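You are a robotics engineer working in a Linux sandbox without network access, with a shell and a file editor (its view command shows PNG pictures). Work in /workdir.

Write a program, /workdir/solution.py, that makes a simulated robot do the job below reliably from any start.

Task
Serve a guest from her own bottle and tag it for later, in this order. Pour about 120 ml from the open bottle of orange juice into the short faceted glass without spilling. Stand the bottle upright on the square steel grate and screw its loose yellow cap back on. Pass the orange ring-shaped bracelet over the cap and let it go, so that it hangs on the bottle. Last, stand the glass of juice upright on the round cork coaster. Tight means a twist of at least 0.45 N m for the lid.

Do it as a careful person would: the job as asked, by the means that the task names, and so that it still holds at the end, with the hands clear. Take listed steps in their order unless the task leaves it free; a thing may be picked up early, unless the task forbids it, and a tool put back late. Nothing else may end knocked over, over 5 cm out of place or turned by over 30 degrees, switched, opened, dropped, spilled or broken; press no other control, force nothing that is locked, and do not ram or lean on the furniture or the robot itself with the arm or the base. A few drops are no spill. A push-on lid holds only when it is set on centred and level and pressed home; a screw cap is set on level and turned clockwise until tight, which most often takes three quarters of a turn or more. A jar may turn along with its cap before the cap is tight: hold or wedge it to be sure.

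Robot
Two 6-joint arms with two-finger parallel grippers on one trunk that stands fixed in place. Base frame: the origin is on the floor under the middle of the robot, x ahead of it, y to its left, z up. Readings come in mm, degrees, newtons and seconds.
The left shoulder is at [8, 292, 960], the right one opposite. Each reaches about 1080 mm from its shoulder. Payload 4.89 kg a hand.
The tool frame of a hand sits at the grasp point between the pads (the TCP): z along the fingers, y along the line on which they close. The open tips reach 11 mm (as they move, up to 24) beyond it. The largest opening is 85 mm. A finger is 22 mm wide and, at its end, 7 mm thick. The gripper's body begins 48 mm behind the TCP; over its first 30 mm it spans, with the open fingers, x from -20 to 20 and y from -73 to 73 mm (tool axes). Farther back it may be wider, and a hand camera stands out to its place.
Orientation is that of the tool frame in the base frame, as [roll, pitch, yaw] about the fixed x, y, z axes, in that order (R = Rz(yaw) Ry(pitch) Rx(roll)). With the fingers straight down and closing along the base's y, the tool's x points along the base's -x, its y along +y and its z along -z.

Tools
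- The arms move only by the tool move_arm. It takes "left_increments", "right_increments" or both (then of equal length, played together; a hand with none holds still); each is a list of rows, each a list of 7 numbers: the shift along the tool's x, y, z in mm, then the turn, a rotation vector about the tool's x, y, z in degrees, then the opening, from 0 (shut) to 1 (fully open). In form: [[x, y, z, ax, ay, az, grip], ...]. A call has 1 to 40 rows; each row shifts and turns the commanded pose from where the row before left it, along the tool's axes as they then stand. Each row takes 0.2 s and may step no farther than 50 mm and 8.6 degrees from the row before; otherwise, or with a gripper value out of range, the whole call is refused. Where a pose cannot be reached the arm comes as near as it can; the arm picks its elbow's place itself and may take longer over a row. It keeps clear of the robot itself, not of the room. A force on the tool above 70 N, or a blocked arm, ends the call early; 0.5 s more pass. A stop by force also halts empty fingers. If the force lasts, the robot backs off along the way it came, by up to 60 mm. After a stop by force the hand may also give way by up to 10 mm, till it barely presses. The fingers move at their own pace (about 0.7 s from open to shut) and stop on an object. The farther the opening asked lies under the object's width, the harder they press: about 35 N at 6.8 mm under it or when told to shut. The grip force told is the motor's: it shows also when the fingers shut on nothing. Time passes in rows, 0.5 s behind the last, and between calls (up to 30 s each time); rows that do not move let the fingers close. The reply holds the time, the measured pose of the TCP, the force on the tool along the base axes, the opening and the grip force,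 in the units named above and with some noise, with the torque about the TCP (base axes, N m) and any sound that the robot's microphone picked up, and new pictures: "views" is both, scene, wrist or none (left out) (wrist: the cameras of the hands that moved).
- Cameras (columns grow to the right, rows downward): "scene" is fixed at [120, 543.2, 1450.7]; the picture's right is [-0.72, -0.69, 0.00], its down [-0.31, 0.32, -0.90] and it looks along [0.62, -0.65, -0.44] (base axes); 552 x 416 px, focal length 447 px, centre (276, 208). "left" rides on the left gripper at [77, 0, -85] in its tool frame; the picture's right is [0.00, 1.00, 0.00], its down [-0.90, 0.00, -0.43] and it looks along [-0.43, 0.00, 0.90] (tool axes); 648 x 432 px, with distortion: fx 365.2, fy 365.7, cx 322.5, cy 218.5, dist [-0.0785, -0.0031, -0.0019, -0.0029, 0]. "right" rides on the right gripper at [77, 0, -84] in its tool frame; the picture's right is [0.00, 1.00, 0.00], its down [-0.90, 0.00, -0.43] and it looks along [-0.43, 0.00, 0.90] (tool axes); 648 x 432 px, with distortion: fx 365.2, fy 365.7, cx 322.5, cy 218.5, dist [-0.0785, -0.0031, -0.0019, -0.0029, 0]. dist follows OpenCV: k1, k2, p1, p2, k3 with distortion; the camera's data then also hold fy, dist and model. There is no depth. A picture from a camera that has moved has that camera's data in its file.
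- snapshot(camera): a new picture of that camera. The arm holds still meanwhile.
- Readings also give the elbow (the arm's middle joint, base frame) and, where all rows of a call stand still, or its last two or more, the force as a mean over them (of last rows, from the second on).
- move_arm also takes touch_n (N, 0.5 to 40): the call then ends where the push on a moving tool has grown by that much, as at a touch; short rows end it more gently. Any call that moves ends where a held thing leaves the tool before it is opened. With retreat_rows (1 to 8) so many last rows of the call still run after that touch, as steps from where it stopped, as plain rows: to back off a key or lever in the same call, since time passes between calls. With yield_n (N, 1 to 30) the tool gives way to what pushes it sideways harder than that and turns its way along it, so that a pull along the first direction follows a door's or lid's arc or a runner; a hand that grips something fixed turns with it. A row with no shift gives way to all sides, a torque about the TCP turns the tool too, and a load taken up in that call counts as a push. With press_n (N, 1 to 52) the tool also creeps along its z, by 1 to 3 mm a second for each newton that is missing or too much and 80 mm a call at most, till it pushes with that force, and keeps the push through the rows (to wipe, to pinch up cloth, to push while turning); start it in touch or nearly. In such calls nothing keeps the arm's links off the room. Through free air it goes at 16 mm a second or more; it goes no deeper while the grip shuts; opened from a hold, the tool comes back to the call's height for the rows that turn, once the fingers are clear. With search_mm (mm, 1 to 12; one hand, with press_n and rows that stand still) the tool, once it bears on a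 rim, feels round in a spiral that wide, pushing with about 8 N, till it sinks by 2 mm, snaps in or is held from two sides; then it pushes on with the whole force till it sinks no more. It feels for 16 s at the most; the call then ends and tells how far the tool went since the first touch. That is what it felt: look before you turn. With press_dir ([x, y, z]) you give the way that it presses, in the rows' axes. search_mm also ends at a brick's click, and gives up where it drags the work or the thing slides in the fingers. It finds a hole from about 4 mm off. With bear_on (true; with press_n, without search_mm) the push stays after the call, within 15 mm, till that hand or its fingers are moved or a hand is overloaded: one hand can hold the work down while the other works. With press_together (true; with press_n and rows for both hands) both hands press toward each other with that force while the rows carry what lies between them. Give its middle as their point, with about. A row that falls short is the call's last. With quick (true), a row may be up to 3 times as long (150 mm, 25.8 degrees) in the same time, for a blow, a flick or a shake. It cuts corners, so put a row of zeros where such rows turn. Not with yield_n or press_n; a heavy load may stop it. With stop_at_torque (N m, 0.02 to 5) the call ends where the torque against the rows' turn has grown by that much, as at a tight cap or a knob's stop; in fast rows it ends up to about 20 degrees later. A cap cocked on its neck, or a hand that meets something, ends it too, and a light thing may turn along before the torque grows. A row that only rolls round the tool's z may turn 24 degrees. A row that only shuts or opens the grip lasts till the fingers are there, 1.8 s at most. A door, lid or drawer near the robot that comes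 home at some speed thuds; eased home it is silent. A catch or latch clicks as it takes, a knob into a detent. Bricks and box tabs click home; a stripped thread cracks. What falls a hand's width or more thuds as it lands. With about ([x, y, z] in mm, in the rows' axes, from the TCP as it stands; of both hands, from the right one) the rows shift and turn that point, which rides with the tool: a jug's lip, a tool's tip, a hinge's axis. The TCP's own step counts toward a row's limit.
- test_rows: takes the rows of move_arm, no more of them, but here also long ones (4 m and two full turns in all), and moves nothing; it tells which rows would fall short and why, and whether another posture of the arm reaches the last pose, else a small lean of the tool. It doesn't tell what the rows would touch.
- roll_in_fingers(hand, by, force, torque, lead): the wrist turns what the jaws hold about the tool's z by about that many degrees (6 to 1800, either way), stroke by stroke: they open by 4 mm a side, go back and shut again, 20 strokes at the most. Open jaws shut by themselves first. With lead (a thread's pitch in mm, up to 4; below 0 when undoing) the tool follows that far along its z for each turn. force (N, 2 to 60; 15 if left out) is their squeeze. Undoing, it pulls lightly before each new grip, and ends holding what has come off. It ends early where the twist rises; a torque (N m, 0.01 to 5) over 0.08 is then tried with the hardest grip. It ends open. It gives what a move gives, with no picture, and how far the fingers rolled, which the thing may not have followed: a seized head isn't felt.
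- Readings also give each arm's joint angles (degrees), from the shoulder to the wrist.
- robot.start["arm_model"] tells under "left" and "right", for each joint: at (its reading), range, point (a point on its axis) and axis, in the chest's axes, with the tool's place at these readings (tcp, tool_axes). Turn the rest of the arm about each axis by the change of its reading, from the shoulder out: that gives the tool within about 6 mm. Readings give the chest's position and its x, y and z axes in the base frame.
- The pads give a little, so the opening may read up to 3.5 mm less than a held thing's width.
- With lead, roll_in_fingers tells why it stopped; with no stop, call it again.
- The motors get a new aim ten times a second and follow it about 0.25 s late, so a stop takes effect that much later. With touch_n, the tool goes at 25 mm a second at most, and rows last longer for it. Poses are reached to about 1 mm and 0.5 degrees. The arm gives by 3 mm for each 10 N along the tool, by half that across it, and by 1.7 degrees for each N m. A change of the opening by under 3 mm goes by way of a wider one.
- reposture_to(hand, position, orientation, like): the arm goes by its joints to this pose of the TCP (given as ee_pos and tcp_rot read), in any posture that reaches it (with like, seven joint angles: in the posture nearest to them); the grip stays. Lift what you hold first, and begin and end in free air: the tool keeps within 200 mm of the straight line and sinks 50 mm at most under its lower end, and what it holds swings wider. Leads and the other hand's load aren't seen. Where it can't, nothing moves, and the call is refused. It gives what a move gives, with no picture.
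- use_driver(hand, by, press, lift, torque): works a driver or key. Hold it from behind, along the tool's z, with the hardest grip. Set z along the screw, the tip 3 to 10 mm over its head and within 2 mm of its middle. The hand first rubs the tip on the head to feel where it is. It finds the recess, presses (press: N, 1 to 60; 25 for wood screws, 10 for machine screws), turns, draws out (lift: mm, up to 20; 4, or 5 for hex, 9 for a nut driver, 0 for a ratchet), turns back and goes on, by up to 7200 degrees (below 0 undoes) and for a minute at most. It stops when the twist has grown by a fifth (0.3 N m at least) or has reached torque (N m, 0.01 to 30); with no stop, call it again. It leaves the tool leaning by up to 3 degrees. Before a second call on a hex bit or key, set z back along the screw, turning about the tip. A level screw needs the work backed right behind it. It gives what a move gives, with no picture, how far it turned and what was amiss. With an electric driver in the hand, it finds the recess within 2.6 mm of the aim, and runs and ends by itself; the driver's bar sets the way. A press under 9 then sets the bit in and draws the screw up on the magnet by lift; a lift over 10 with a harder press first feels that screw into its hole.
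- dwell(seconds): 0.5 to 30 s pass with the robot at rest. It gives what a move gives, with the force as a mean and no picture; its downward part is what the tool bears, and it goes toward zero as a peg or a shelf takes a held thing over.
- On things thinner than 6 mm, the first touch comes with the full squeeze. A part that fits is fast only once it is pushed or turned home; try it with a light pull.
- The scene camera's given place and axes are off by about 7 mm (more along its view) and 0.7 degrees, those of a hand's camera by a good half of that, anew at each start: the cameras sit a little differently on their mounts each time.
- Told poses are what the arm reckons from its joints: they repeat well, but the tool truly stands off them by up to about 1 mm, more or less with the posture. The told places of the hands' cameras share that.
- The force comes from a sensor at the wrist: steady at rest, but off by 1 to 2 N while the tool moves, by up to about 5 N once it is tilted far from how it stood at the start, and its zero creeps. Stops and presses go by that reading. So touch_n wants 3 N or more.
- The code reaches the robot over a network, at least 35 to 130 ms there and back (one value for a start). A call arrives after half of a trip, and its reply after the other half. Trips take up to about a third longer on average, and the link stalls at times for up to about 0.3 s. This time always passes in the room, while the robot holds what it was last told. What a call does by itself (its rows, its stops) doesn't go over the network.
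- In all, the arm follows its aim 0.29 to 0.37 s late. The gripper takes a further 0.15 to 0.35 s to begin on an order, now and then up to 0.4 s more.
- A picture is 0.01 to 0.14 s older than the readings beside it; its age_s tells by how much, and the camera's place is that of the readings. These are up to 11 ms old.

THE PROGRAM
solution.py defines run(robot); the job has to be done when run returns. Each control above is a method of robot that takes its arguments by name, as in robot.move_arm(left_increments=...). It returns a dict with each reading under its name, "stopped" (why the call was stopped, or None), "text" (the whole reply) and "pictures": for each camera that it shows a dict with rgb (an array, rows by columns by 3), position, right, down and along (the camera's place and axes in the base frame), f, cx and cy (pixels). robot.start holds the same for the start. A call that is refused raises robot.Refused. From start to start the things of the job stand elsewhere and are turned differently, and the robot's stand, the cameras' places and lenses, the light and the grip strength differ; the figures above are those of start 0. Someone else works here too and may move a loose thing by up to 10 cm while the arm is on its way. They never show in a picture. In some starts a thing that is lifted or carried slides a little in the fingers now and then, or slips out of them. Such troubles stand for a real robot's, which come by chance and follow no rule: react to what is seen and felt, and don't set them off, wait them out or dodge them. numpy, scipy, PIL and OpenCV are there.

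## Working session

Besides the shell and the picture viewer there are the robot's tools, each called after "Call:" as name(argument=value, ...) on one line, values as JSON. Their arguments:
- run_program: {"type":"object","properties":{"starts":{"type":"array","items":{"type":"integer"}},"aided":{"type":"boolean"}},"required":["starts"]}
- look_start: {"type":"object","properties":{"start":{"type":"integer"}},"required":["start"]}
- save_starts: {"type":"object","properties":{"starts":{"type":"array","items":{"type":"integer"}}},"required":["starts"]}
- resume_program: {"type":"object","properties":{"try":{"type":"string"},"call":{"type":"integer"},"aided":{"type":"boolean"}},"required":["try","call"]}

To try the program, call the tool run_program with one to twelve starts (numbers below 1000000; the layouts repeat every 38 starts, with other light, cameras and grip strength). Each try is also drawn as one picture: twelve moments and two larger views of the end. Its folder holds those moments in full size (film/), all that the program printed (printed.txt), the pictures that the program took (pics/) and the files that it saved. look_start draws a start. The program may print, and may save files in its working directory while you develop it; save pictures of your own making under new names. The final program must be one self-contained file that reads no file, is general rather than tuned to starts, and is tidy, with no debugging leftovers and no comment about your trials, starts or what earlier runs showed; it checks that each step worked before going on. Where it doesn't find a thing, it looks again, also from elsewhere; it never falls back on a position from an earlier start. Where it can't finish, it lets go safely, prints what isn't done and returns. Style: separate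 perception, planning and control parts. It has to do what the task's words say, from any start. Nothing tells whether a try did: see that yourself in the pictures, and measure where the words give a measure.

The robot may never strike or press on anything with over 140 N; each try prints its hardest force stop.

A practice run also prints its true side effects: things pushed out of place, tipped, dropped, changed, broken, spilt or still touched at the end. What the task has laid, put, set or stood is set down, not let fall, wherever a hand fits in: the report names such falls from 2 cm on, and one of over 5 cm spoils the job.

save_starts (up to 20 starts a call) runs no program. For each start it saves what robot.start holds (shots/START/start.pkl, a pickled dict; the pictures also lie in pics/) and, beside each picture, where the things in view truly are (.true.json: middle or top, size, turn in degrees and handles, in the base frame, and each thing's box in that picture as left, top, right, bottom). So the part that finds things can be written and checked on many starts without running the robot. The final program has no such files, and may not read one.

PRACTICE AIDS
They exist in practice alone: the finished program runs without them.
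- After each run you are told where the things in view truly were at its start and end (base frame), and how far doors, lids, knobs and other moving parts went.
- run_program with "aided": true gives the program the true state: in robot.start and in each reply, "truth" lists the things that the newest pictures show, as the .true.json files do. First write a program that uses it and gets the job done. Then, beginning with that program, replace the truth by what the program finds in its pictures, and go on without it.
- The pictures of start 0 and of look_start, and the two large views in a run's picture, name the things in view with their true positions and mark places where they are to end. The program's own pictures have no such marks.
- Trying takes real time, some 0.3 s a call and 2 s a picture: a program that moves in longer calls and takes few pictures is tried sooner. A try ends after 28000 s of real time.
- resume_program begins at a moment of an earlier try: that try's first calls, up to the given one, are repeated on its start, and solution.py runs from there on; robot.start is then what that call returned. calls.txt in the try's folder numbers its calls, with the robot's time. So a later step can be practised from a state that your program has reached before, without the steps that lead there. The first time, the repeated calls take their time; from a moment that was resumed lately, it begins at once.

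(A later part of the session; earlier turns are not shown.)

```bash
cd /workdir && cat dev/build.py dev/mkresume.py; echo ------; cat dev/resume.py; echo -----; ls runs | tail -30; echo; head -40 runs/032_start2056/calls.txt; cat runs/032_start2056/printed.txt
```

```text
import sys,glob
extra=sys.argv[1:]
parts=sorted(glob.glob('/workdir/src/*.py'))
s='\n\n\n'.join(open(p).read().strip('\n') for p in parts)+'\n'+''.join(open(f'/workdir/dev/{e}.py').read() for e in extra)
open('/workdir/solution.py','w').write(s)
compile(s,'solution.py','exec'); print(len(s.splitlines()),'lines')
"""python dev/mkresume.py RUN CALL : writes dev/resume.py, which restores the job's state noted at (or last before) that call"""
import sys,pickle,base64,numpy as np
run,call=sys.argv[1],int(sys.argv[2])
L=pickle.load(open(f'/workdir/runs/{run}/log.pkl','rb'))
st=[e for e in L if e.get('what')=='state' and e['n']<=call]
def plain(x):
    if isinstance(x,np.ndarray): return {'_a':x.tolist()}
    if isinstance(x,np.generic): return x.item()
    if isinstance(x,dict): return {k:plain(v) for k,v in x.items()}
    if isinstance(x,(list,tuple,set)): return [plain(v) for v in x]
    return x
s=st[-1] if st else {}
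if len(sys.argv)>3: exec(open(sys.argv[3]).read())
S=dict(start={k:L[0]['r'][k] for k in ('arm_model','chest position')},state=s)
open('/workdir/dev/resume.py','w').write('''
def _un(x):
    if isinstance(x, dict): return np.array(x['_a']) if '_a' in x else {k: _un(v) for k, v in x.items()}
    return [_un(v) for v in x] if isinstance(x, list) else x
_S = _un(%r)
def _binit(b, robot):
    s = _S['state']; robot.start = {**robot.start, **_S['start']}
    b.arms = Arms(robot); b.mounts = s['mounts']; b.places = {k: Place(*v) for k, v in s['places'].items()}
    b.lost = set(s.get('lost', ())); b.floor = TABLE; b.juice = s['juice']; b.latest = {}
    b.arms.command = s['command']; b.arms.load = {k: v and Load(*v) for k, v in s['load'].items()}
    for k, v in _EXTRA.items(): setattr(b, k, v)
_EXTRA = {}
Bench.__init__ = _binit
_jinit = Job.__init__
def _jinit2(j, robot):
    _jinit(j, robot); j.achieved = set(_S['state']['achieved'])
    for _ in range(3 if _S['state'].get('shaken') else 0):
        try: j.bench.recover(); break
        except Trouble as t: print('Setback:', t)
Job.__init__ = _jinit2
'''%plain(S))
print('state of call',s.get('n'),s.get('step'))
------

def _un(x):
    if isinstance(x, dict): return np.array(x['_a']) if '_a' in x else {k: _un(v) for k, v in x.items()}
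    return [_un(v) for v in x] if isinstance(x, list) else x
_S = _un({'start': {'arm_model': {'left': {'at': [14.03, -7.52, 0.0, 80.95, 73.43, 90.07, 14.03], 'range': [[-170.0, 170.0], [-95.0, 112.0], [0.0, 0.0], [2.0, 164.0], [-66.0, 273.0], [-170.0, 170.0], [-175.0, 175.0]], 'point': [[60.0, 420.0, 0.0], [26.5, 286.1, 0.0], [26.5, 286.1, 0.0], [4.4, 426.7, 421.3], [368.9, 335.6, 533.1], [338.1, 212.4, 533.1], [435.1, 188.3, 433.1]], 'axis': [[0.0, 0.0, -1.0], [0.2424, 0.9702, 0.0], [0.0, 0.0, 0.0], [0.2424, 0.9702, 0.0], [-0.2424, -0.9702, 0.0], [0.9702, -0.2424, -0.0001], [-0.0002, -0.0013, 1.0]], 'slides': [False, False, False, False, False, False, False], 'tcp': [435.2, 188.4, 291.0], 'tool_axes': [[-1.0, 0.0, -0.0002], [0.0, 1.0, 0.0013], [0.0002, 0.0013, -1.0]]}, 'right': {'at': [17.24, -13.14, 0.0, 70.01, 56.88, 89.94, 17.28], 'range': [[-170.0, 170.0], [-95.0, 112.0], [0.0, 0.0], [2.0, 164.0], [-66.0, 273.0], [-170.0, 170.0], [-175.0, 175.0]], 'point': [[60.0, -420.0, 0.0], [19.1, -288.2, 0.0], [19.1, -288.2, 0.0], [-34.4, -442.0, 413.9], [279.2, -344.7, 628.1], [241.5, -223.4, 628.1], [337.0, -193.6, 528.1]], 'axis': [[0.0, 0.0, 1.0], [-0.2964, 0.9551, 0.0], [0.0, 0.0, 0.0], [-0.2964, 0.9551, 0.0], [0.2964, -0.9551, 0.0], [-0.9551, -0.2964, -0.0003], [0.0, 0.001, -1.0]], 'slides': [False, False, False, False, False, False, False], 'tcp': [337.0, -193.5, 386.1], 'tool_axes': [[-1.0, 0.0007, 0.0], [0.0007, 1.0, 0.001], [0.0, 0.001, -1.0]]}}, 'chest position': [-0.1, 0.0, 959.9]}, 'state': {'call': 'note', 'what': 'state', 'step': 'set_cap_on', 'n': 128, 'places': {'grate': [{'_a': [595.52, 129.77, 900.0]}, 76.0], 'coaster': [{'_a': [775.08, 292.34, 900.0]}, 0.0], 'cap': [{'_a': [608.56, -98.77, 900.0]}, 0.0], 'ring': [{'_a': [536.7, -381.26, 900.0]}, 30.0], 'glass':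 [{'_a': [896.6300000000001, 119.03, 900.0]}, 0.0], 'bottle': [{'_a': [594.7177652960321, 131.03225594013813, 914.0]}, 44.70003737536235]}, 'mounts': {'left': {'_a': [[-0.0003790914988593244, -0.9024387138246036, -0.4308180869929107, 74.74310491153621], [0.9999990929379282, -0.000898915159050641, 0.0010030328299062638, 1.3477772086194664], [-0.0012924445661355681, -0.4308173159729452, 0.9024382360277693, -83.84062086496155], [0.0, 0.0, 0.0, 1.0]]}, 'right': {'_a': [[-0.003781809198545605, -0.9023915899428515, -0.43090035544148564, 76.47434738134334], [0.9999899576644885, -0.004448879949113925, 0.0005404048231949489, -0.5104858053295553], [-0.0024046807190053737, -0.43089398448761307, 0.9023993526388573, -92.36052374090465], [0.0, 0.0, 0.0, 1.0]]}}, 'juice': 124.01101169200669, 'load': {'left': None, 'right': None}, 'command': {'left': 85.0, 'right': 0.0}, 'achieved': ['surveyed', 'poured'], 'lost': ['cap'], 'shaken': True}})
def _binit(b, robot):
    s = _S['state']; robot.start = {**robot.start, **_S['start']}
    b.arms = Arms(robot); b.mounts = s['mounts']; b.places = {k: Place(*v) for k, v in s['places'].items()}
    b.lost = set(s.get('lost', ())); b.floor = TABLE; b.juice = s['juice']; b.latest = {}
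    b.arms.command = s['command']; b.arms.load = {k: v and Load(*v) for k, v in s['load'].items()}
    for k, v in _EXTRA.items(): setattr(b, k, v)
_EXTRA = {}
Bench.__init__ = _binit
_jinit = Job.__init__
def _jinit2(j, robot):
    _jinit(j, robot); j.achieved = set(_S['state']['achieved'])
    for _ in range(3 if _S['state'].get('shaken') else 0):
        try: j.bench.recover(); break
        except Trouble as t: print('Setback:', t)
Job.__init__ = _jinit2
-----
030_start2065
030_start2070
030_start2071
030_start2072
031_start2041
031_start2042
031_start2043
031_start2044
031_start2046
031_start2048
031_start2049
031_start2050
031_start2051
031_start2052
031_start2053
031_start2054
032_start2055
032_start2056
032_start2057
032_start2058
032_start2060
032_start2061
032_start2062
032_start2063
032_start2064
032_start2066
032_start2067
032_start2068
033_start2056
033_start2057

1 1.2 s move_arm
2 2.4 s move_arm
3 2.5 s snapshot
4 4.4 s move_arm
5 4.5 s snapshot
6 6.3 s move_arm
7 6.4 s snapshot
8 9.2 s move_arm
9 13.8 s reposture_to
10 15.8 s move_arm
11 15.9 s snapshot
12 18.2 s move_arm
13 19.8 s move_arm
14 20.0 s snapshot
15 21.8 s move_arm
16 21.9 s snapshot
17 23.8 s move_arm
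18 23.9 s snapshot
19 26.8 s move_arm
20 31.5 s reposture_to
21 33.1 s move_arm
22 33.2 s snapshot
23 35.3 s move_arm
24 46.5 s move_arm
25 46.6 s snapshot
26 49.4 s move_arm
27 50.6 s move_arm
28 50.8 s snapshot
29 54.5 s move_arm
30 57.1 s dwell
31 58.0 s move_arm
32 59.0 s move_arm
33 63.0 s dwell
34 63.9 s move_arm
35 64.8 s move_arm
36 68.9 s dwell
37 69.8 s move_arm
38 70.8 s move_arm
39 72.8 s move_arm
40 72.9 s snapshot
Setback: there is no way to take the glass.
Setback: there is no way to take the bottle.
Setback: there is no way to take the bottle.
Setback: there is no way to take the bottle.
Setback: there is no way to take the bottle.
Setback: there is no way to take the bottle.
Setback: there is no way to take the bottle.
Setback: there is no way to take the bottle.
Setback: there is no way to take the bottle.
Setback: there is no way to take the bottle.
Setback: there is no way to take the bottle.
Not done: pour the juice.
Not done: stand the bottle on the grate.
Not done: set the cap on.
Not done: screw the cap tight.
Not done: hang the bracelet on the bottle.
Not done: stand the glass on the coaster.
```

```bash
cd /workdir && grep -n "^def \|^class \|    def " solution.py
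```

```text
43:class Trouble(Exception):
47:class Bump(Trouble):
51:def other(side):
55:def wrap(angle, period=360.0):
59:def unit(v):
64:def dot(a, b):
68:def gap(a, b):
73:def bearing(v):
77:def direction(heading):
82:def shift(offset):
90:def spin(axis, degrees):
99:def frame(foot, heading):
104:def transform(poses, points):
109:def turn_between(a, b):
114:def tool_pose(dip, camera_up, ahead=0.0, up=0.0):
123:def between(a, b, fractions, twist=0.0):
132:def tip_reach(opening):
144:def smooth(image, sigma):
148:def seen_mean(values, least_share=0.5):
156:def lookup(image, u, v):
163:def grid(steps, reach):
168:def climb(score, start, steps, scales, reach=3):
184:def hull_pixels(view, points):
188:def finger_blocks(opening):
196:def told_mount(picture, tool):
204:class View:
207:    def __init__(self, picture, tool, opening, mount):
216:    def mounted(self, mount):
222:    def hide(self, solids):
231:    def without(self, solids):
234:    def pixels(self, local):
246:    def project(self, points):
249:    def shows(self, points, border=0):
253:    def pixel_size(self, points):
256:    def layer(self, feature, blur=0.0):
270:    def sample(self, feature, points, blur=0.0):
273:    def trace(self, curves):
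280:    def alignment(self, parts, blur=0.0):
294:    def contrast(self, feature, curves, reach):
301:def pad_edges():
312:def mount_from_pads(views, told):
317:    def mounts(errors):
320:    def score(errors, scale):
333:def warmth(rgb):
339:def redness(rgb):
345:def red_light(rgb):
349:def fine_detail(rgb):
354:def edge_field(rgb):
377:def surface(places, angles, radii, heights, order=2.0):
392:def arc(eye, places, radius, height, first, last, count, order=2.0):
398:def silhouette(eye, places, profile, count, order=2.0):
415:def inner_radius(height):
420:def juice_volume(level):
425:def juice_curves(eye, places, level):
429:def glass_curves(eye, places):
435:def bottle_curves(eye, places):
441:def coaster_curves(eye, places):
445:def cap_curves(eye, places):
450:def near_rim_curves(eye, places):
454:def ring_curves(eye, places):
459:def grate_curves(eye, places):
480:def served_look(juice):
488:def wheel_look(name):
492:    def curves(eye, places):
501:def match(look, view, places, blur):
517:def joint_match(look, views, places, blur):
523:def refine(look, views, place):
527:    def places(parameters):
537:def search(look, views, low, high, height=TABLE, taken=()):
542:    def is_free(spots):
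556:def locate(look, view, known, reach):
564:def vagueness(view, foot):
570:def find_wheel(name, view, foot):
577:def looks_the_same(before, after, name, foot):
585:def chip_yaw(views, foot):
596:def level_places(spots, height):
600:def find_collar(view, foot):
602:    def score(spots, scale):
613:def trial_places(view, thing, offsets):
618:def offset_in_hand(name, view, thing, axis, span):
631:def label_slide(view, bottle):
648:def slide_in_hand(name, view, thing):
660:def is_upside_down(view, cap):
670:def lies_on_bottle(name, view, foot):
676:    def hoops(heights):
684:def wet_excess(view, place, levels, facing):
691:def juice_in_glass(view, foot):
693:    def outline_contrast(places, level, reach):
697:    def outline_scores(place, levels, reach):
712:def solid_of(name, pose):
730:class ArmModel:
737:    def __init__(self, start, side):
759:    def _angles(self, normal, upper, fore, wrist_axis, tool):
760:        def angle(a, b, axis):
768:    def solve(self, poses, flipped):
789:    def swung(self, pose, degrees):
794:def _link_balls():
809:def hand_balls(opening):
820:def load_balls(name):
829:def moved_balls(pose, balls):
833:def cylinders_of(name, place):
850:class Room:
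855:    def __init__(self, models, places, floor=TABLE, balls=np.zeros((0, 4))):
858:    def without(self, *names):
861:    def having(self, name, place):
864:    def beside(self, stance, poses):
870:    def _body(self, stance, poses):
878:    def _strain(self, side, joints):
886:    def in_reach(self, stance, poses):
889:    def _crowding(self, centres, radii):
907:    def cost(self, stance, ways):
918:    def leg(self, stance, a, b, swing):
925:        def poses(twist):
943:    def _risk(self, load, path):
951:    def route(self, stance, start, goal):
955:        def aside(pose, lift, pull):
958:        def detours():
1012:def side_grip(dip, height, back, cost, roll=0):
1016:def top_grip(name, dip, camera_up, cost):
1036:def approach(name, tool):
1045:def handling_cost(room, side, name, grip, foot, headings):
1060:def plan_grasp(room, side, name, grip, near=None):
1080:def plan_setting_down(room, side, name, grip, foot, extra=0.0):
1084:def cheapest(room, side, grip, foot, headings, costs):
1091:def least(plans):
1095:def plan_move(room, name, foot, sides=SIDES):
1097:    def both_ends(side, grip):
1106:def plan_drawing(room, name):
1108:    def best_of(grips):
1126:def elbow_room(room, name, spots):
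1132:def free_spots(room, name, count=24):
1147:def plan_relay(room, name, judge, good_enough=4.0):
1164:def pouring_frames(glass, heading, sense, tilts):
1175:def plan_tipping(room, side, grip):
1204:def pouring_step(history, portion):
1218:def top_of(room, name):
1222:def seat_of(room, name):
1226:def ground_under(room, spot):
1236:def plan_pour(room):
1241:    def with_grip(side, grip):
1252:def plan_strokes(room, side, grip):
1269:def plan_holding(room, side):
1273:def plan_turning(room, side):
1277:def plan_tightening(room):
1279:    def with_holder(side):
1290:def tightening_costs(room):
1297:def peeking_offset(name, tool):
1305:def plan_lowering(room, side, name, grip):
1313:def next_peck(misses):
1322:def plan_fetching(room, name):
1324:    def with_grip(side, grip):
1333:def plan_taking_over(room, side):
1338:def plan_handovers(room, side, tool, grip):
1356:def plan_toppling(room, name, wheel):
1371:def plan_look(room, later, stance, now, target, pitch, distance):
1392:def obstruction(room, poses, target):
1405:def plan_standing_off(room, stance, stops):
1414:def survey_stops(side, round_):
1423:def close_to(a, b):
1427:def raised_pose(side, flipped, x, y, z, heading):
1433:def rest_poses(side, flipped):
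1440:def flipping_pose(side, flipped):
1460:class Arms:
1463:    def __init__(self, robot):
1469:    def _call(self, control, **arguments):
1476:    def pose(self, side):
1481:    def width(self, side):
1484:    def force(self, side):
1487:    def twist(self, side, point):
1492:    def is_shut(self, side):
1495:    def is_mobile(self, side):
1499:    def swing(self, side):
1502:    def roll(self, side):
1505:    def stance(self, side):
1509:    def wait(self, seconds):
1512:    def picture(self, side):
1515:    def send(self, side, poses, **options):
1524:    def follow(self, side, path, pace, **options):
1544:    def _make_good(self, side, goal, tolerance):
1554:    def _mishap(side, stopped):
1557:    def move(self, side, path, pace, tolerance=3.0):
1564:    def feel(self, side, goal, newtons, pace=CREEP):
1571:    def screw(self, side, point, degrees, until=None):
1582:    def grip(self, side, opening):
1587:    def reposture(self, side, pose, flipped):
1603:class Bench:
1606:    def __init__(self, robot):
1617:    def room(self, side=None):
1623:    def keeping_high(self):
1634:    def go_to_any(self, side, goals):
1645:    def travel(self, side, goal):
1652:    def park(self, side, clear_of=()):
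1663:    def swing_in(self, side):
1669:    def set_posture(self, side, flipped):
1677:    def view(self, side, target=None):
1687:    def look_of(self, name):
1690:    def overview(self, side, stops):
1700:    def survey(self):
1713:    def search_counter(self, name, views):
1727:    def search_on(self, base, name, views):
1740:    def note_place(self, name, place, views):
1748:    def spot(self, side, name, slack=0.0):
1765:    def go_to_see(self, side, target, pitch, distance, clear_of=()):
1772:        def looks(room):
1784:    def middle_of(self, name):
1787:    def confirm(self, side, name, pitch, clear_of):
1795:    def find(self, side, name):
1807:    def lay_flat(self, side, name):
1823:    def is_on_bottle(self, side, name):
1832:    def nearest_hand(self, name):
1839:    def held_pose(self, side):
1842:    def held_grip(self, side):
1851:    def grips(self, side, name):
1854:    def holds(self, side):
1858:    def hand_with(self, name):
1861:    def take(self, name, plan):
1873:    def seize(self, name, plan):
1893:    def draw_near(self, name):
1911:    def true_hold(self, side, name, tool):
1919:    def reach(self, name, grasp):
1924:        def pose(step):
1946:    def follow_slide(self, side):
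1955:    def check_hold(self, side):
1961:    def turn_cap_over(self, giver):
1988:    def back_off(self, side, name, tool):
1995:    def release(self, side):
2002:    def landing(self, side, foot, extra=0.0):
2010:    def lower(self, side):
2016:    def let_stand(self, side):
2024:    def put_at(self, side, foot):
2031:    def put_on(self, side, base, extra=0.0):
2035:        def base_has_stayed():
2053:    def put_aside(self, side):
2068:    def make_way(self, judge, names):
2078:    def note_fall(self, name, pose):
2083:    def doubt_vessels(self):
2087:    def free_hands(self):
2104:    def recover(self):
2141:class Job:
2144:    def __init__(self, robot):
2149:    def open_steps(self):
2159:    def stands_on(self, name, base):
2164:    def survey(self):
2170:    def pour(self):
2196:    def tip(self, side, plan):
2201:        def tip_to(goal, pace):
2207:        def measure():
2211:        def fill():
2237:    def stand_bottle(self):
2245:    def fetch(self, name):
2259:    def leave_on_bottle(self, side, name):
2268:    def centre_on_neck(self, view):
2277:    def centre_on_cap(self, view, height):
2286:    def set_cap_on(self):
2291:        def seat():
2294:        def over_seat(spot, height):
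2313:    def tighten_cap(self):
2330:        def over_seat(height):
2347:    def turn_cap(self, screw):
2355:        def cap():
2378:    def hang_bracelet(self):
2383:        def over_seat(height):
2396:    def serve_glass(self):
2398:        def plan(room):
2412:    def work(self):
2429:    def leave(self):
2440:def run(robot):
```

```bash
cd /workdir && sed -n 1095,1162p solution.py; echo ...; sed -n 1455,1960p solution.py
```

```text
def plan_move(room, name, foot, sides=SIDES):
    """The grasp with which one arm takes a thing and also gets it to the foot point."""
    def both_ends(side, grip):
        grasp = plan_grasp(room, side, name, grip)
        if not np.isfinite(grasp.cost):
            return NO_GRASP
        return grasp._replace(cost=grasp.cost + plan_setting_down(room, side, name, grip, foot).cost)

    return least(both_ends(side, grip) for side in sides for grip in GRIPS[name])


def plan_drawing(room, name):
    """A grasp by the very finger tips on a thing that is beyond the proper grips, and the way to slide it closer."""
    def best_of(grips):
        return least(plan_grasp(room, side, name, grip) for side in SIDES for grip in grips)

    if np.isfinite(best_of(GRIPS[name]).cost):
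        return NO_GRASP, None
    longest = [side_grip(25, 50, 11, 0.0, roll) for roll in (-1, 1)] if name in VESSELS else GRIPS[name][-1:]
    for short in np.arange(0.0, 0.75 * RADIUS[name], 5.0):
        grasp = best_of([grip._replace(tool=shift((-short, 0, 0)) @ grip.tool) for grip in longest])
        if np.isfinite(grasp.cost):
            loaded = Stance(grasp.side, False, WIDTH[name], Load(name, grasp.grip.tool))
            steps = np.outer(np.arange(30.0, 121.0, 15.0), -direction(grasp.heading))
            poses = frame(room.places[name].foot + steps, grasp.heading) @ grasp.grip.tool
            free = np.logical_and.accumulate(np.isfinite(room.without(name).cost(loaded, poses[:, None])))
            if free.any():
                return grasp, steps[free][-1]
    return NO_GRASP, None


def elbow_room(room, name, spots):
    """How far a thing at each of the spots would be from the nearest other one."""
    return np.min([np.linalg.norm(spots[..., :2] - p.foot[:2], axis=-1) - RADIUS[n] - RADIUS[name]
                   for n, p in room.places.items() if n != name], axis=0)


def free_spots(room, name, count=24):
    """Clear spots among the things or between them and the robot's middle, roomy and central ones first."""
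    feet = np.array([(600.0, 0.0)] + [p.foot[:2] for p in room.places.values()])
    walls = ConvexHull(feet, qhull_options="QJ").equations
    spots = np.array(list(itertools.product(np.arange(520.0, 1000.0, 30.0), np.arange(-360.0, 361.0, 30.0))))
    spots = spots[(spots @ walls[:, :2].T + walls[:, 2]).max(1) < 40]
    space = elbow_room(room, name, spots)
    rank = np.linalg.norm(spots - (820, 0), axis=1) - 2 * np.minimum(space, 90)
    chosen = []
    for spot in spots[space > 20][np.argsort(rank[space > 20])]:
        if len(chosen) < count and all(gap(spot, c) > 50 for c in chosen):
            chosen.append(np.append(spot, TABLE))
    return chosen


def plan_relay(room, name, judge, good_enough=4.0):
    """A spot to move a thing to so that the next step, which `judge` prices, becomes possible."""
    best_cost, best_spot = np.inf, None
    for tried, spot in enumerate(free_spots(room, name)):
        move = plan_move(room, name, spot)
        if move.cost < best_cost:
            heading = plan_setting_down(room, move.side, name, move.grip, spot).heading
            after = judge(room.having(name, Place(spot, heading)))
            if move.cost + after < best_cost:
                best_cost, best_spot = move.cost + after, spot
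            if after < good_enough / 2:
                break
        if best_spot is not None and tried >= 7:
            break
    return best_cost, best_spot

...
CREEP = Pace(1.6, 1.0, False)
ROWS_PER_CALL = 40
ATTEMPTS = 5


class Arms:
    """Moves the two arms along given poses and keeps their latest readings."""

    def __init__(self, robot):
        self.robot, self.readings = robot, robot.start
        self.models = {side: ArmModel(robot.start, side) for side in SIDES}
        self.command = {side: FULL_OPENING for side in SIDES}
        self.load = {side: None for side in SIDES}

    def _call(self, control, **arguments):
        try:
            self.readings = getattr(self.robot, control)(**arguments)
        except self.robot.Refused as refusal:
            raise Trouble(f"{control} was refused: {refusal}") from refusal
        return self.readings["stopped"]

    def pose(self, side):
        pose = shift(self.readings[side + "_ee_pos"])
        pose[:3, :3] = Rotation.from_euler("xyz", self.readings[side + "_tcp_rot"], degrees=True).as_matrix()
        return pose

    def width(self, side):
        return self.readings[side + "_grip_width"]

    def force(self, side):
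        return np.array(self.readings.get(side + "_mean force", self.readings[side + "_ft_force"]))

    def twist(self, side, point):
        """The torque on the tool about the upright through a point, in N m."""
        lever = (self.pose(side)[:3, 3] - point) / 1000
        return self.readings[side + "_torque"][2] + np.cross(lever, self.force(side))[2]

    def is_shut(self, side):
        return self.command[side] == 0

    def is_mobile(self, side):
        """Whether a hand is free to move: it is not shut on a thing that stands."""
        return bool(self.load[side]) or not self.is_shut(side)

    def swing(self, side):
        return self.readings[side + "_joint angles"][0]

    def roll(self, side):
        return self.readings[side + "_joint angles"][6]

    def stance(self, side):
        flipped = self.readings[side + "_joint angles"][5] < 0
        return Stance(side, flipped, self.width(side), self.load[side])

    def wait(self, seconds):
        self._call("dwell", seconds=seconds)

    def picture(self, side):
        return self.robot.snapshot(camera=side)["pictures"][side]

    def send(self, side, poses, **options):
        """One call that steps through the poses; tells why it stopped early, if it did."""
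        rows, now = [], self.pose(side)
        for pose in poses:
            step = now[:3, :3].T @ (pose[:3, 3] - now[:3, 3])
            rows.append([*step.tolist(), *turn_between(now, pose).tolist(), self.command[side] / FULL_OPENING])
            now = pose
        return self._call("move_arm", **{side + "_increments": rows}, **options)

    def follow(self, side, path, pace, **options):
        """Goes along a path of poses at a pace; tells why it stopped early, if it did."""
        path = [self.pose(side), *path]
        spans = [max(np.linalg.norm(b[:3, 3] - a[:3, 3]) / pace.shift,
                     np.linalg.norm(turn_between(a, b)) / pace.turn, 1e-6) for a, b in zip(path, path[1:])]
        clock = np.concatenate([[0.0], np.cumsum(spans)])
        calls = math.ceil(clock[-1] / (ROWS_PER_CALL - 5))
        count = math.ceil(clock[-1] / calls) + (4 if pace.soft else 0)
        row = np.arange(count) + 0.5
        speed = np.minimum(1, np.minimum(row, count - row) / 4) if pace.soft else np.ones(count)
        for call in range(calls):
            marks = np.interp((call + np.cumsum(speed) / speed.sum()) * clock[-1] / calls, clock, range(len(path)))
            legs = np.minimum(marks.astype(int), len(path) - 2)
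            poses = [between(path[i], path[i + 1], [mark - i])[0] for i, mark in zip(legs, marks)]
            stopped = self.send(side, poses, **options)
            if stopped:
                return stopped
            self._make_good(side, poses[-1], 3.0)
        return None

    def _make_good(self, side, goal, tolerance):
        """Takes up what is left between the tool and its goal."""
        now = self.pose(side)
        off, turned = np.linalg.norm(goal[:3, 3] - now[:3, 3]), np.linalg.norm(turn_between(now, goal))
        if off > 20 or turned > 6:
            raise Trouble(f"the {side} arm fell short by {off:.0f} mm and {turned:.0f} degrees")
        if off > tolerance or turned > tolerance * 0.6:
            self.send(side, between(now, goal, (0.5, 1.0)))

    @staticmethod
    def _mishap(side, stopped):
        return (Trouble if "left the tool" in stopped else Bump)(f"the {side} arm was {stopped}")

    def move(self, side, path, pace, tolerance=3.0):
        """Goes along a path that should be free, to within the tolerance."""
        stopped = self.follow(side, path, pace)
        if stopped:
            raise self._mishap(side, stopped)
        self._make_good(side, path[-1], tolerance)

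    def feel(self, side, goal, newtons, pace=CREEP):
        """Creeps toward the goal until the tool meets something; tells whether it did."""
        stopped = self.follow(side, [goal], pace, touch_n=newtons)
        if stopped and "as much as was asked" not in stopped:
            raise self._mishap(side, stopped)
        return stopped is not None

    def screw(self, side, point, degrees, until=None):
        """Turns clockwise about the upright through a point; tells whether the twist stopped it.

        With a twist to go on `until`, it presses down as well, to follow the thread.
        """
        tool, count = self.pose(side), math.ceil(degrees / 5.0)
        up, about = tool[:3, :3].T @ UP, tool[:3, :3].T @ (point - tool[:3, 3])
        row = [0.0, 0.0, 0.0, *(-up * degrees / count).tolist(), self.command[side] / FULL_OPENING]
        options = dict(press_n=8.0, press_dir=(-up).tolist(), stop_at_torque=until) if until else {}
        return bool(self._call("move_arm", **{side + "_increments": [row] * count}, about=about.tolist(), **options))

    def grip(self, side, opening):
        self.command[side] = float(np.clip(opening, 0.0, FULL_OPENING))
        self.send(side, [self.pose(side)])
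        return self.width(side)

    def reposture(self, side, pose, flipped):
        joints = self.models[side].solve(pose[None], flipped)[0][0].tolist()
        angles = Rotation.from_matrix(pose[:3, :3]).as_euler("xyz", degrees=True)
        for _ in range(ATTEMPTS):
            with contextlib.suppress(Trouble):
                self._call("reposture_to", hand=side, position=pose[:3, 3].tolist(), orientation=angles.tolist(),
                           like=joints[:2] + [0.0] + joints[2:])
            if self.stance(side).flipped == flipped:
                return
        raise Trouble(f"the {side} wrist did not change its posture")


WITHIN_A_PUSH = 125.0               # how far from its known place a thing is looked for at first
CHANCE_SCORES = (0.2, 0.17, 0.15, 0.13)  # what shadows and seams may score after each round of overviews


class Bench:
    """The two arms at the counter and what is known of the things on it: looks, takes and puts."""

    def __init__(self, robot):
        self.arms = Arms(robot)
        self.mounts = {side: told_mount(robot.start["pictures"][side], self.arms.pose(side)) for side in SIDES}
        self.places = {}                # of the things that stand free
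        self.lost = set()               # things that fell and have not been seen since
        self.floor = TABLE              # the arms stay above it
        self.juice = 0.0                # in the glass
        self.latest = {}                # each hand's last view

    # ---- getting about ----

    def room(self, side=None):
        """The counter as it is known; for one arm, with the other arm where it stands."""
        room = Room(self.arms.models, self.places, self.floor)
        return room.beside(self.arms.stance(other(side)), self.arms.pose(other(side))) if side else room

    @contextlib.contextmanager
    def keeping_high(self):
        """Raises the hands and keeps them above all things, while it is not known where one of them is."""
        for side in filter(self.arms.is_mobile, SIDES):
            if (missing := OVER_ALL_THINGS + 110 - self.arms.pose(side)[2, 3]) > 30:
                self.go_to_any(side, shift(np.outer((1.0, 0.7, 0.4), missing * UP)) @ self.arms.pose(side))
        self.floor = OVER_ALL_THINGS
        try:
            yield
        finally:
            self.floor = TABLE

    def go_to_any(self, side, goals):
        """Goes round all that is known to the first of the poses that it can get to; tells whether it did."""
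        arms = self.arms
        for goal in goals:
            if close_to(arms.pose(side), goal):
                return True
            if (path := self.room(side).route(arms.stance(side), arms.pose(side), goal)) is not None:
                arms.move(side, path, STEADY if arms.load[side] else BRISK)
                return True
        return False

    def travel(self, side, goal):
        """Goes to a pose; if need be, the other hand makes room."""
        if not self.go_to_any(side, [goal]):
            self.park(other(side), clear_of=[goal])
            if not self.go_to_any(side, [goal]):
                raise Trouble(f"the {side} arm has no free way")

    def park(self, side, clear_of=()):
        """Takes a hand, if it is idle, out of the way, also of the poses that the other one is going to."""
        arms, room = self.arms, self.room(side)
        if arms.is_shut(side):
            return
        if len(clear_of):
            room = room.beside(arms.stance(other(side)), np.array(clear_of))
        poses = np.array(rest_poses(side, arms.stance(side).flipped))
        costs = room.cost(arms.stance(side), poses[:, None]) + 0.3 * np.arange(len(poses))
        self.go_to_any(side, poses[np.argsort(costs)])

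    def swing_in(self, side):
        """Brings an arm that stands far out to the side round to the counter."""
        arms = self.arms
        if (excess := OUTWARD_SWING[side] + 10 - arms.swing(side)) > 0:
            arms.move(side, arms.models[side].swung(arms.pose(side), np.linspace(0, excess, 12)[1:]), BRISK)

    def set_posture(self, side, flipped):
        if self.arms.stance(side).flipped != flipped:
            self.park(other(side))
            self.travel(side, flipping_pose(side, not flipped))
            self.arms.reposture(side, flipping_pose(side, flipped), flipped)

    # ---- looking ----

    def view(self, side, target=None):
        """A new view that leaves out the other arm, or as much of it as is nearer than a target."""
        arms, load = self.arms, self.arms.load[other(side)]
        view = View(arms.picture(side), arms.pose(side), arms.width(side), self.mounts[side])
        solids = [ball[:3] + ball[3] * unit(grid((1, 1, 1), 1)) for ball in self.room(side).balls if ball[3] > 0]
        solids += [solid_of(load.name, self.held_pose(other(side)))] if load else []
        depth = np.inf if target is None else np.linalg.norm(target - view.eye)
        self.latest[side] = view.hide(solid for solid in solids if cdist(solid, [view.eye]).min() < depth)
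        return view

    def look_of(self, name):
        return served_look(self.juice) if name == "glass" and self.juice > 30 else LOOKS[name]

    def overview(self, side, stops):
        views = []
        self.park(other(side))
        for flipped, pose in stops:
            self.set_posture(side, flipped)
            if self.go_to_any(side, [pose]):
                views.append(self.view(side))
        self.park(side)
        return views

    def survey(self):
        """Finds out how the cameras sit, and where all things are."""
        views = []
        for side in SIDES:
            self.swing_in(side)
        for side in SIDES:
            with self.keeping_high():
                own = self.overview(side, survey_stops(side, 0))
            self.mounts[side] = mount_from_pads(own, self.mounts[side])
            views += [view.mounted(self.mounts[side]) for view in own]
        for name in ("bottle", "grate", "coaster", "cap", "ring", "glass"):
            self.search_counter(name, views)

    def search_counter(self, name, views):
        """Finds a thing anywhere on the counter, taking more pictures until the views show it."""
        bases = [None] + [n for n in BASES if name in self.lost - set(BASES)]
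        for round_, chance in enumerate(CHANCE_SCORES, 1):
            if views:
                score, place, clear = max((self.search_on(base, name, views) for base in bases), key=lambda r: r[0])
                if score >= max(chance, 0.7 * self.look_of(name).least):
                    return self.note_place(name, place, clear)
            with self.keeping_high():
                for side in SIDES:
                    if round_ < len(CHANCE_SCORES) and not self.arms.is_shut(side):
                        views += self.overview(side, survey_stops(side, round_))
        raise Trouble(f"the {name} is nowhere to be seen")

    def search_on(self, base, name, views):
        """The score and place of a thing on a base or the bare counter, and the views with other things left out."""
        solids = [solid_of(n, frame(*p)) for n, p in self.places.items() if n not in (name, base)]
        clear, area = [view.without(solids) for view in views], WORK_AREA
        if base:
            x, y, z = top_of(self.room(), base)
            area = (x - RADIUS[base], y - RADIUS[base]), (x + RADIUS[base], y + RADIUS[base]), z
        looks = [LOOKS[name], wheel_look(name)] if name in SEAT and name in self.lost else [self.look_of(name)]
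        taken = [(p.foot, (WIDTH[n] + WIDTH[name]) / 2) for n, p in self.places.items()
                 if name in WIDTH and n in set(VESSELS) - self.lost - {name}]
        place, score = max((search(look, clear, *area, taken=taken) for look in looks), key=lambda result: result[1])
        return score, place, clear

    def note_place(self, name, place, views):
        """Enters where the views show a thing, on whatever lies under it there."""
        foot = ground_under(self.room().without(name), place.foot)
        if foot[2] != place.foot[2]:
            place = refine(self.look_of(name), views, Place(foot, place.yaw))[0]
        self.places[name] = place._replace(yaw=chip_yaw(views, place.foot)) if name == "ring" else place
        self.lost.discard(name)

    def spot(self, side, name, slack=0.0):
        """One look at a thing from where the hand is; tells how far it is from where it was thought to be.

        Within the slack, which grows as the view gets worse, its known place stands.
        """
        view, known = self.view(side, self.places[name].foot), self.places[name]
        in_front = [solid_of(n, frame(*p)) for n, p in self.places.items()
                    if HEIGHT[n] > max(50, HEIGHT[name]) and (n == "bottle" or self.juice > 30)
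                    and gap(p.foot, view.eye) < gap(known.foot, view.eye) + 20]
        place = locate(self.look_of(name), view.without(in_front), known, WITHIN_A_PUSH)
        if place is None:
            return np.inf
        off = gap(place.foot, known.foot)
        if off >= slack * vagueness(view, known.foot):
            self.note_place(name, place._replace(yaw=known.yaw) if name == "bottle" and off < 12 else place, [view])
        return off

    def go_to_see(self, side, target, pitch, distance, clear_of=()):
        """Brings a hand's camera to where it sees a point well; tells whether it could.

        The other hand makes way if it hides the point; `clear_of` are poses that it is going to.
        """
        arms, mate = self.arms, other(side)

        def looks(room):
            later = room.beside(arms.stance(mate), np.array(clear_of)) if len(clear_of) else room
            return plan_look(room, later, arms.stance(side), arms.pose(side), target, pitch, distance)

        if self.go_to_any(side, looks(self.room(side))):
            return True
        if arms.is_mobile(mate) and len(looks(self.room())):
            for pose in plan_standing_off(self.room(mate), arms.stance(mate), [arms.pose(mate), *clear_of[:1]]):
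                if len(looks(self.room().beside(arms.stance(mate), pose))) and self.go_to_any(mate, [pose]):
                    return self.go_to_any(side, looks(self.room(side)))
        return False

    def middle_of(self, name):
        return self.places[name].foot + min(HEIGHT[name] / 2, 60) * UP

    def confirm(self, side, name, pitch, clear_of):
        """Has an idle hand look whether a thing still stands about where it did; if not, finds it."""
        known = self.places[name]
        in_view = any(self.go_to_see(side, self.middle_of(name), pitch, 330.0, poses) for poses in (clear_of, ()))
        if not in_view or not np.isfinite(self.spot(side, name, slack=15.0)):
            self.find(side, name)
        return gap(self.places[name].foot, known.foot) < 15

    def find(self, side, name):
        """Looks for a thing that is not where it was thought to be: from above, then all over the counter."""
        views = []
        self.lost.add(name)
        for hand, pitch, distance in ((side, 60, 430), (other(side), 60, 430), (side, 42, 470)):
            if len(views) < 2 and not self.arms.is_shut(hand):
                if self.go_to_see(hand, self.middle_of(name), pitch, distance):
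                    views.append(self.view(hand))
        self.search_counter(name, views)
        if name in SEAT:
            self.lay_flat(side, name)

    def lay_flat(self, side, name):
        """Has a hand look closely at the cap or the bracelet, and tips it over if it stands on its edge."""
        self.set_posture(side, False)
        if not self.go_to_see(side, self.middle_of(name), 75.0, 230.0):
            return
        if wheel := find_wheel(name, self.view(side), self.places[name].foot):
            self.lost.add(name)
            side, way = plan_toppling(self.room(), name, wheel)
            if side:
                self.set_posture(side, False)
                self.park(other(side), clear_of=way)
                self.arms.command[side] = FULL_OPENING
                self.travel(side, way[0])
                self.arms.move(side, way[1:], PROBE)
            raise Trouble(f"the {name} stood on its edge")

    def is_on_bottle(self, side, name):
        """Has an idle hand look whether the cap or the bracelet, if it fell near the bottle, lies on it."""
        bottle = self.places.get("bottle")
        if bottle is None or gap(bottle.foot, self.places[name].foot) > 90:
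            return False
        self.set_posture(side, False)
        return (self.go_to_see(side, bottle.foot + SEAT[name] * UP, 60.0, 230.0)
                and lies_on_bottle(name, self.view(side), bottle.foot))

    def nearest_hand(self, name):
        """The idle hand that is nearest to a thing."""
        arms = self.arms
        return min(SIDES, key=lambda side: (arms.is_shut(side), gap(arms.pose(side)[:3, 3], self.places[name].foot)))

    # ---- taking ----

    def held_pose(self, side):
        return self.arms.pose(side) @ np.linalg.inv(self.arms.load[side].tool)

    def held_grip(self, side):
        """A hand's grip, to plan with; one that came out a little low counts as high as it was meant to be."""
        name, tool = self.arms.load[side]
        meant = min(GRIPS[name], key=lambda grip: np.linalg.norm(turn_between(grip.tool, tool))).tool
        tool = shift(max(0.0, meant[2, 3] + 1 - tool[2, 3]) * UP) @ tool
        flipped = self.arms.stance(side).flipped
        roll = np.sign(self.arms.roll(side)) if name in VESSELS and not flipped else 0
        return Grip(flipped, tool, min(FULL_OPENING, WIDTH[name] + 24), 0.0, roll)

    def grips(self, side, name):
        return abs(self.arms.width(side) - WIDTH[name]) < WIDTH_SLACK

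    def holds(self, side):
        load = self.arms.load[side]
        return load is not None and self.arms.width(side) > WIDTH[load.name] - WIDTH_SLACK

    def hand_with(self, name):
        return next((side for side, load in self.arms.load.items() if load and load.name == name), None)

    def take(self, name, plan):
        """Has a hand lift a thing, unless one holds it already; gives that hand."""
        if not self.hand_with(name):
            side, tool = self.seize(name, plan)
            self.arms.load[side] = Load(name, tool)
            height = self.places.pop(name).foot[2] + LIFT
            for _ in range(2):
                if (missing := height - self.held_pose(side)[2, 3]) > 8:
                    self.arms.move(side, [shift(missing * UP) @ self.arms.pose(side)], GENTLE)
                    self.check_hold(side)
        return self.hand_with(name)

    def seize(self, name, plan):
        """Closes a hand on a thing in the way that `plan` finds best; gives the hand and its pose on the thing."""
        arms = self.arms
        for _ in range(ATTEMPTS):
            grasp = plan(self.room())
            if not np.isfinite(grasp.cost):
                raise Trouble(f"there is no way to take the {name}")
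            side, heading = grasp.side, self.reach(name, grasp)
            if heading is None:
                continue
            tool = np.linalg.inv(frame(self.places[name].foot, heading)) @ arms.pose(side)
            tool[1, 3] = 0.0
            arms.grip(side, 0.0)
            if self.grips(side, name):
                return side, self.true_hold(side, name, tool)
            arms.grip(side, grasp.grip.opening)
            self.back_off(side, name, tool)
            self.find(side, name)
        raise Trouble(f"the {name} could not be taken")

    def draw_near(self, name):
        """Slides a thing closer if it stands too far off to be taken properly."""
        arms = self.arms
        for _ in range(ATTEMPTS):
            grasp, step = plan_drawing(self.room(), name)
            if step is None:
                return
            if self.reach(name, grasp) is None:
                continue
            side, place = grasp.side, self.places[name]
            if arms.grip(side, 0.0) > WIDTH[name] / 2:
                arms.move(side, [shift(step) @ arms.pose(side)], PROBE)
                self.places[name] = place._replace(foot=place.foot + step)
            arms.grip(side, grasp.grip.opening)
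            self.back_off(side, name, grasp.grip.tool)
            if not np.isfinite(self.spot(side, name)):
                self.find(side, name)

    def true_hold(self, side, name, tool):
        """The tool's pose on a thing that it has just closed on, with the depth of the grip taken from a look."""
        if name == "glass":
            return tool
        thing = self.arms.pose(side) @ np.linalg.inv(tool)
        ahead, score = offset_in_hand(name, self.view(side), thing, np.eye(3)[0], (-10, 10))
        return shift((-ahead, 0, 0)) @ tool if score > 0.3 else tool

    def reach(self, name, grasp):
        """Brings the open fingers round a thing, looking on the way; gives the heading, or None to plan anew."""
        arms, side, grip, heading = self.arms, grasp.side, grasp.grip, grasp.heading
        far, near, *_, hold = approach(name, grip.tool)

        def pose(step):
            return frame(self.places[name].foot, heading) @ step

        self.set_posture(side, grip.flipped)
        self.park(other(side), clear_of=[pose(far), pose(hold)])
        arms.command[side] = grip.opening
        self.travel(side, pose(far))
        start = arms.pose(side)
        for step, slack in ((near, 20.0), (hold, 10.0)):
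            off = self.spot(side, name)
            heading = plan_grasp(self.room(side), side, name, grip, heading).heading if off <= slack else None
            if heading is None:
                break
            if step is near:
                arms.move(side, [pose(near)], GENTLE, 1.0)
            elif not arms.feel(side, pose(hold), 8.0, PROBE):
                return heading
        arms.move(side, [start], GENTLE)
        if not np.isfinite(off) or off > 20 and name == "bottle":
            self.find(side, name)
        return None

    def follow_slide(self, side):
        """Looks how far down a hand's thing has slid in the fingers; tells whether it still sits well."""
        name, tool = self.arms.load[side]
        if not self.holds(side):
            raise Trouble(f"the {name} slipped out")
        slide, sits_well = slide_in_hand(name, self.view(side), self.held_pose(side))
        self.arms.load[side] = Load(name, shift(-slide * UP) @ tool)
        return sits_well

    def check_hold(self, side):
        """Makes sure that a hand's thing sits well enough to work with; gives the view."""
        if not self.follow_slide(side):
            raise Trouble(f"the {self.arms.load[side].name} sits badly in the fingers")
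        return self.latest[side]
```

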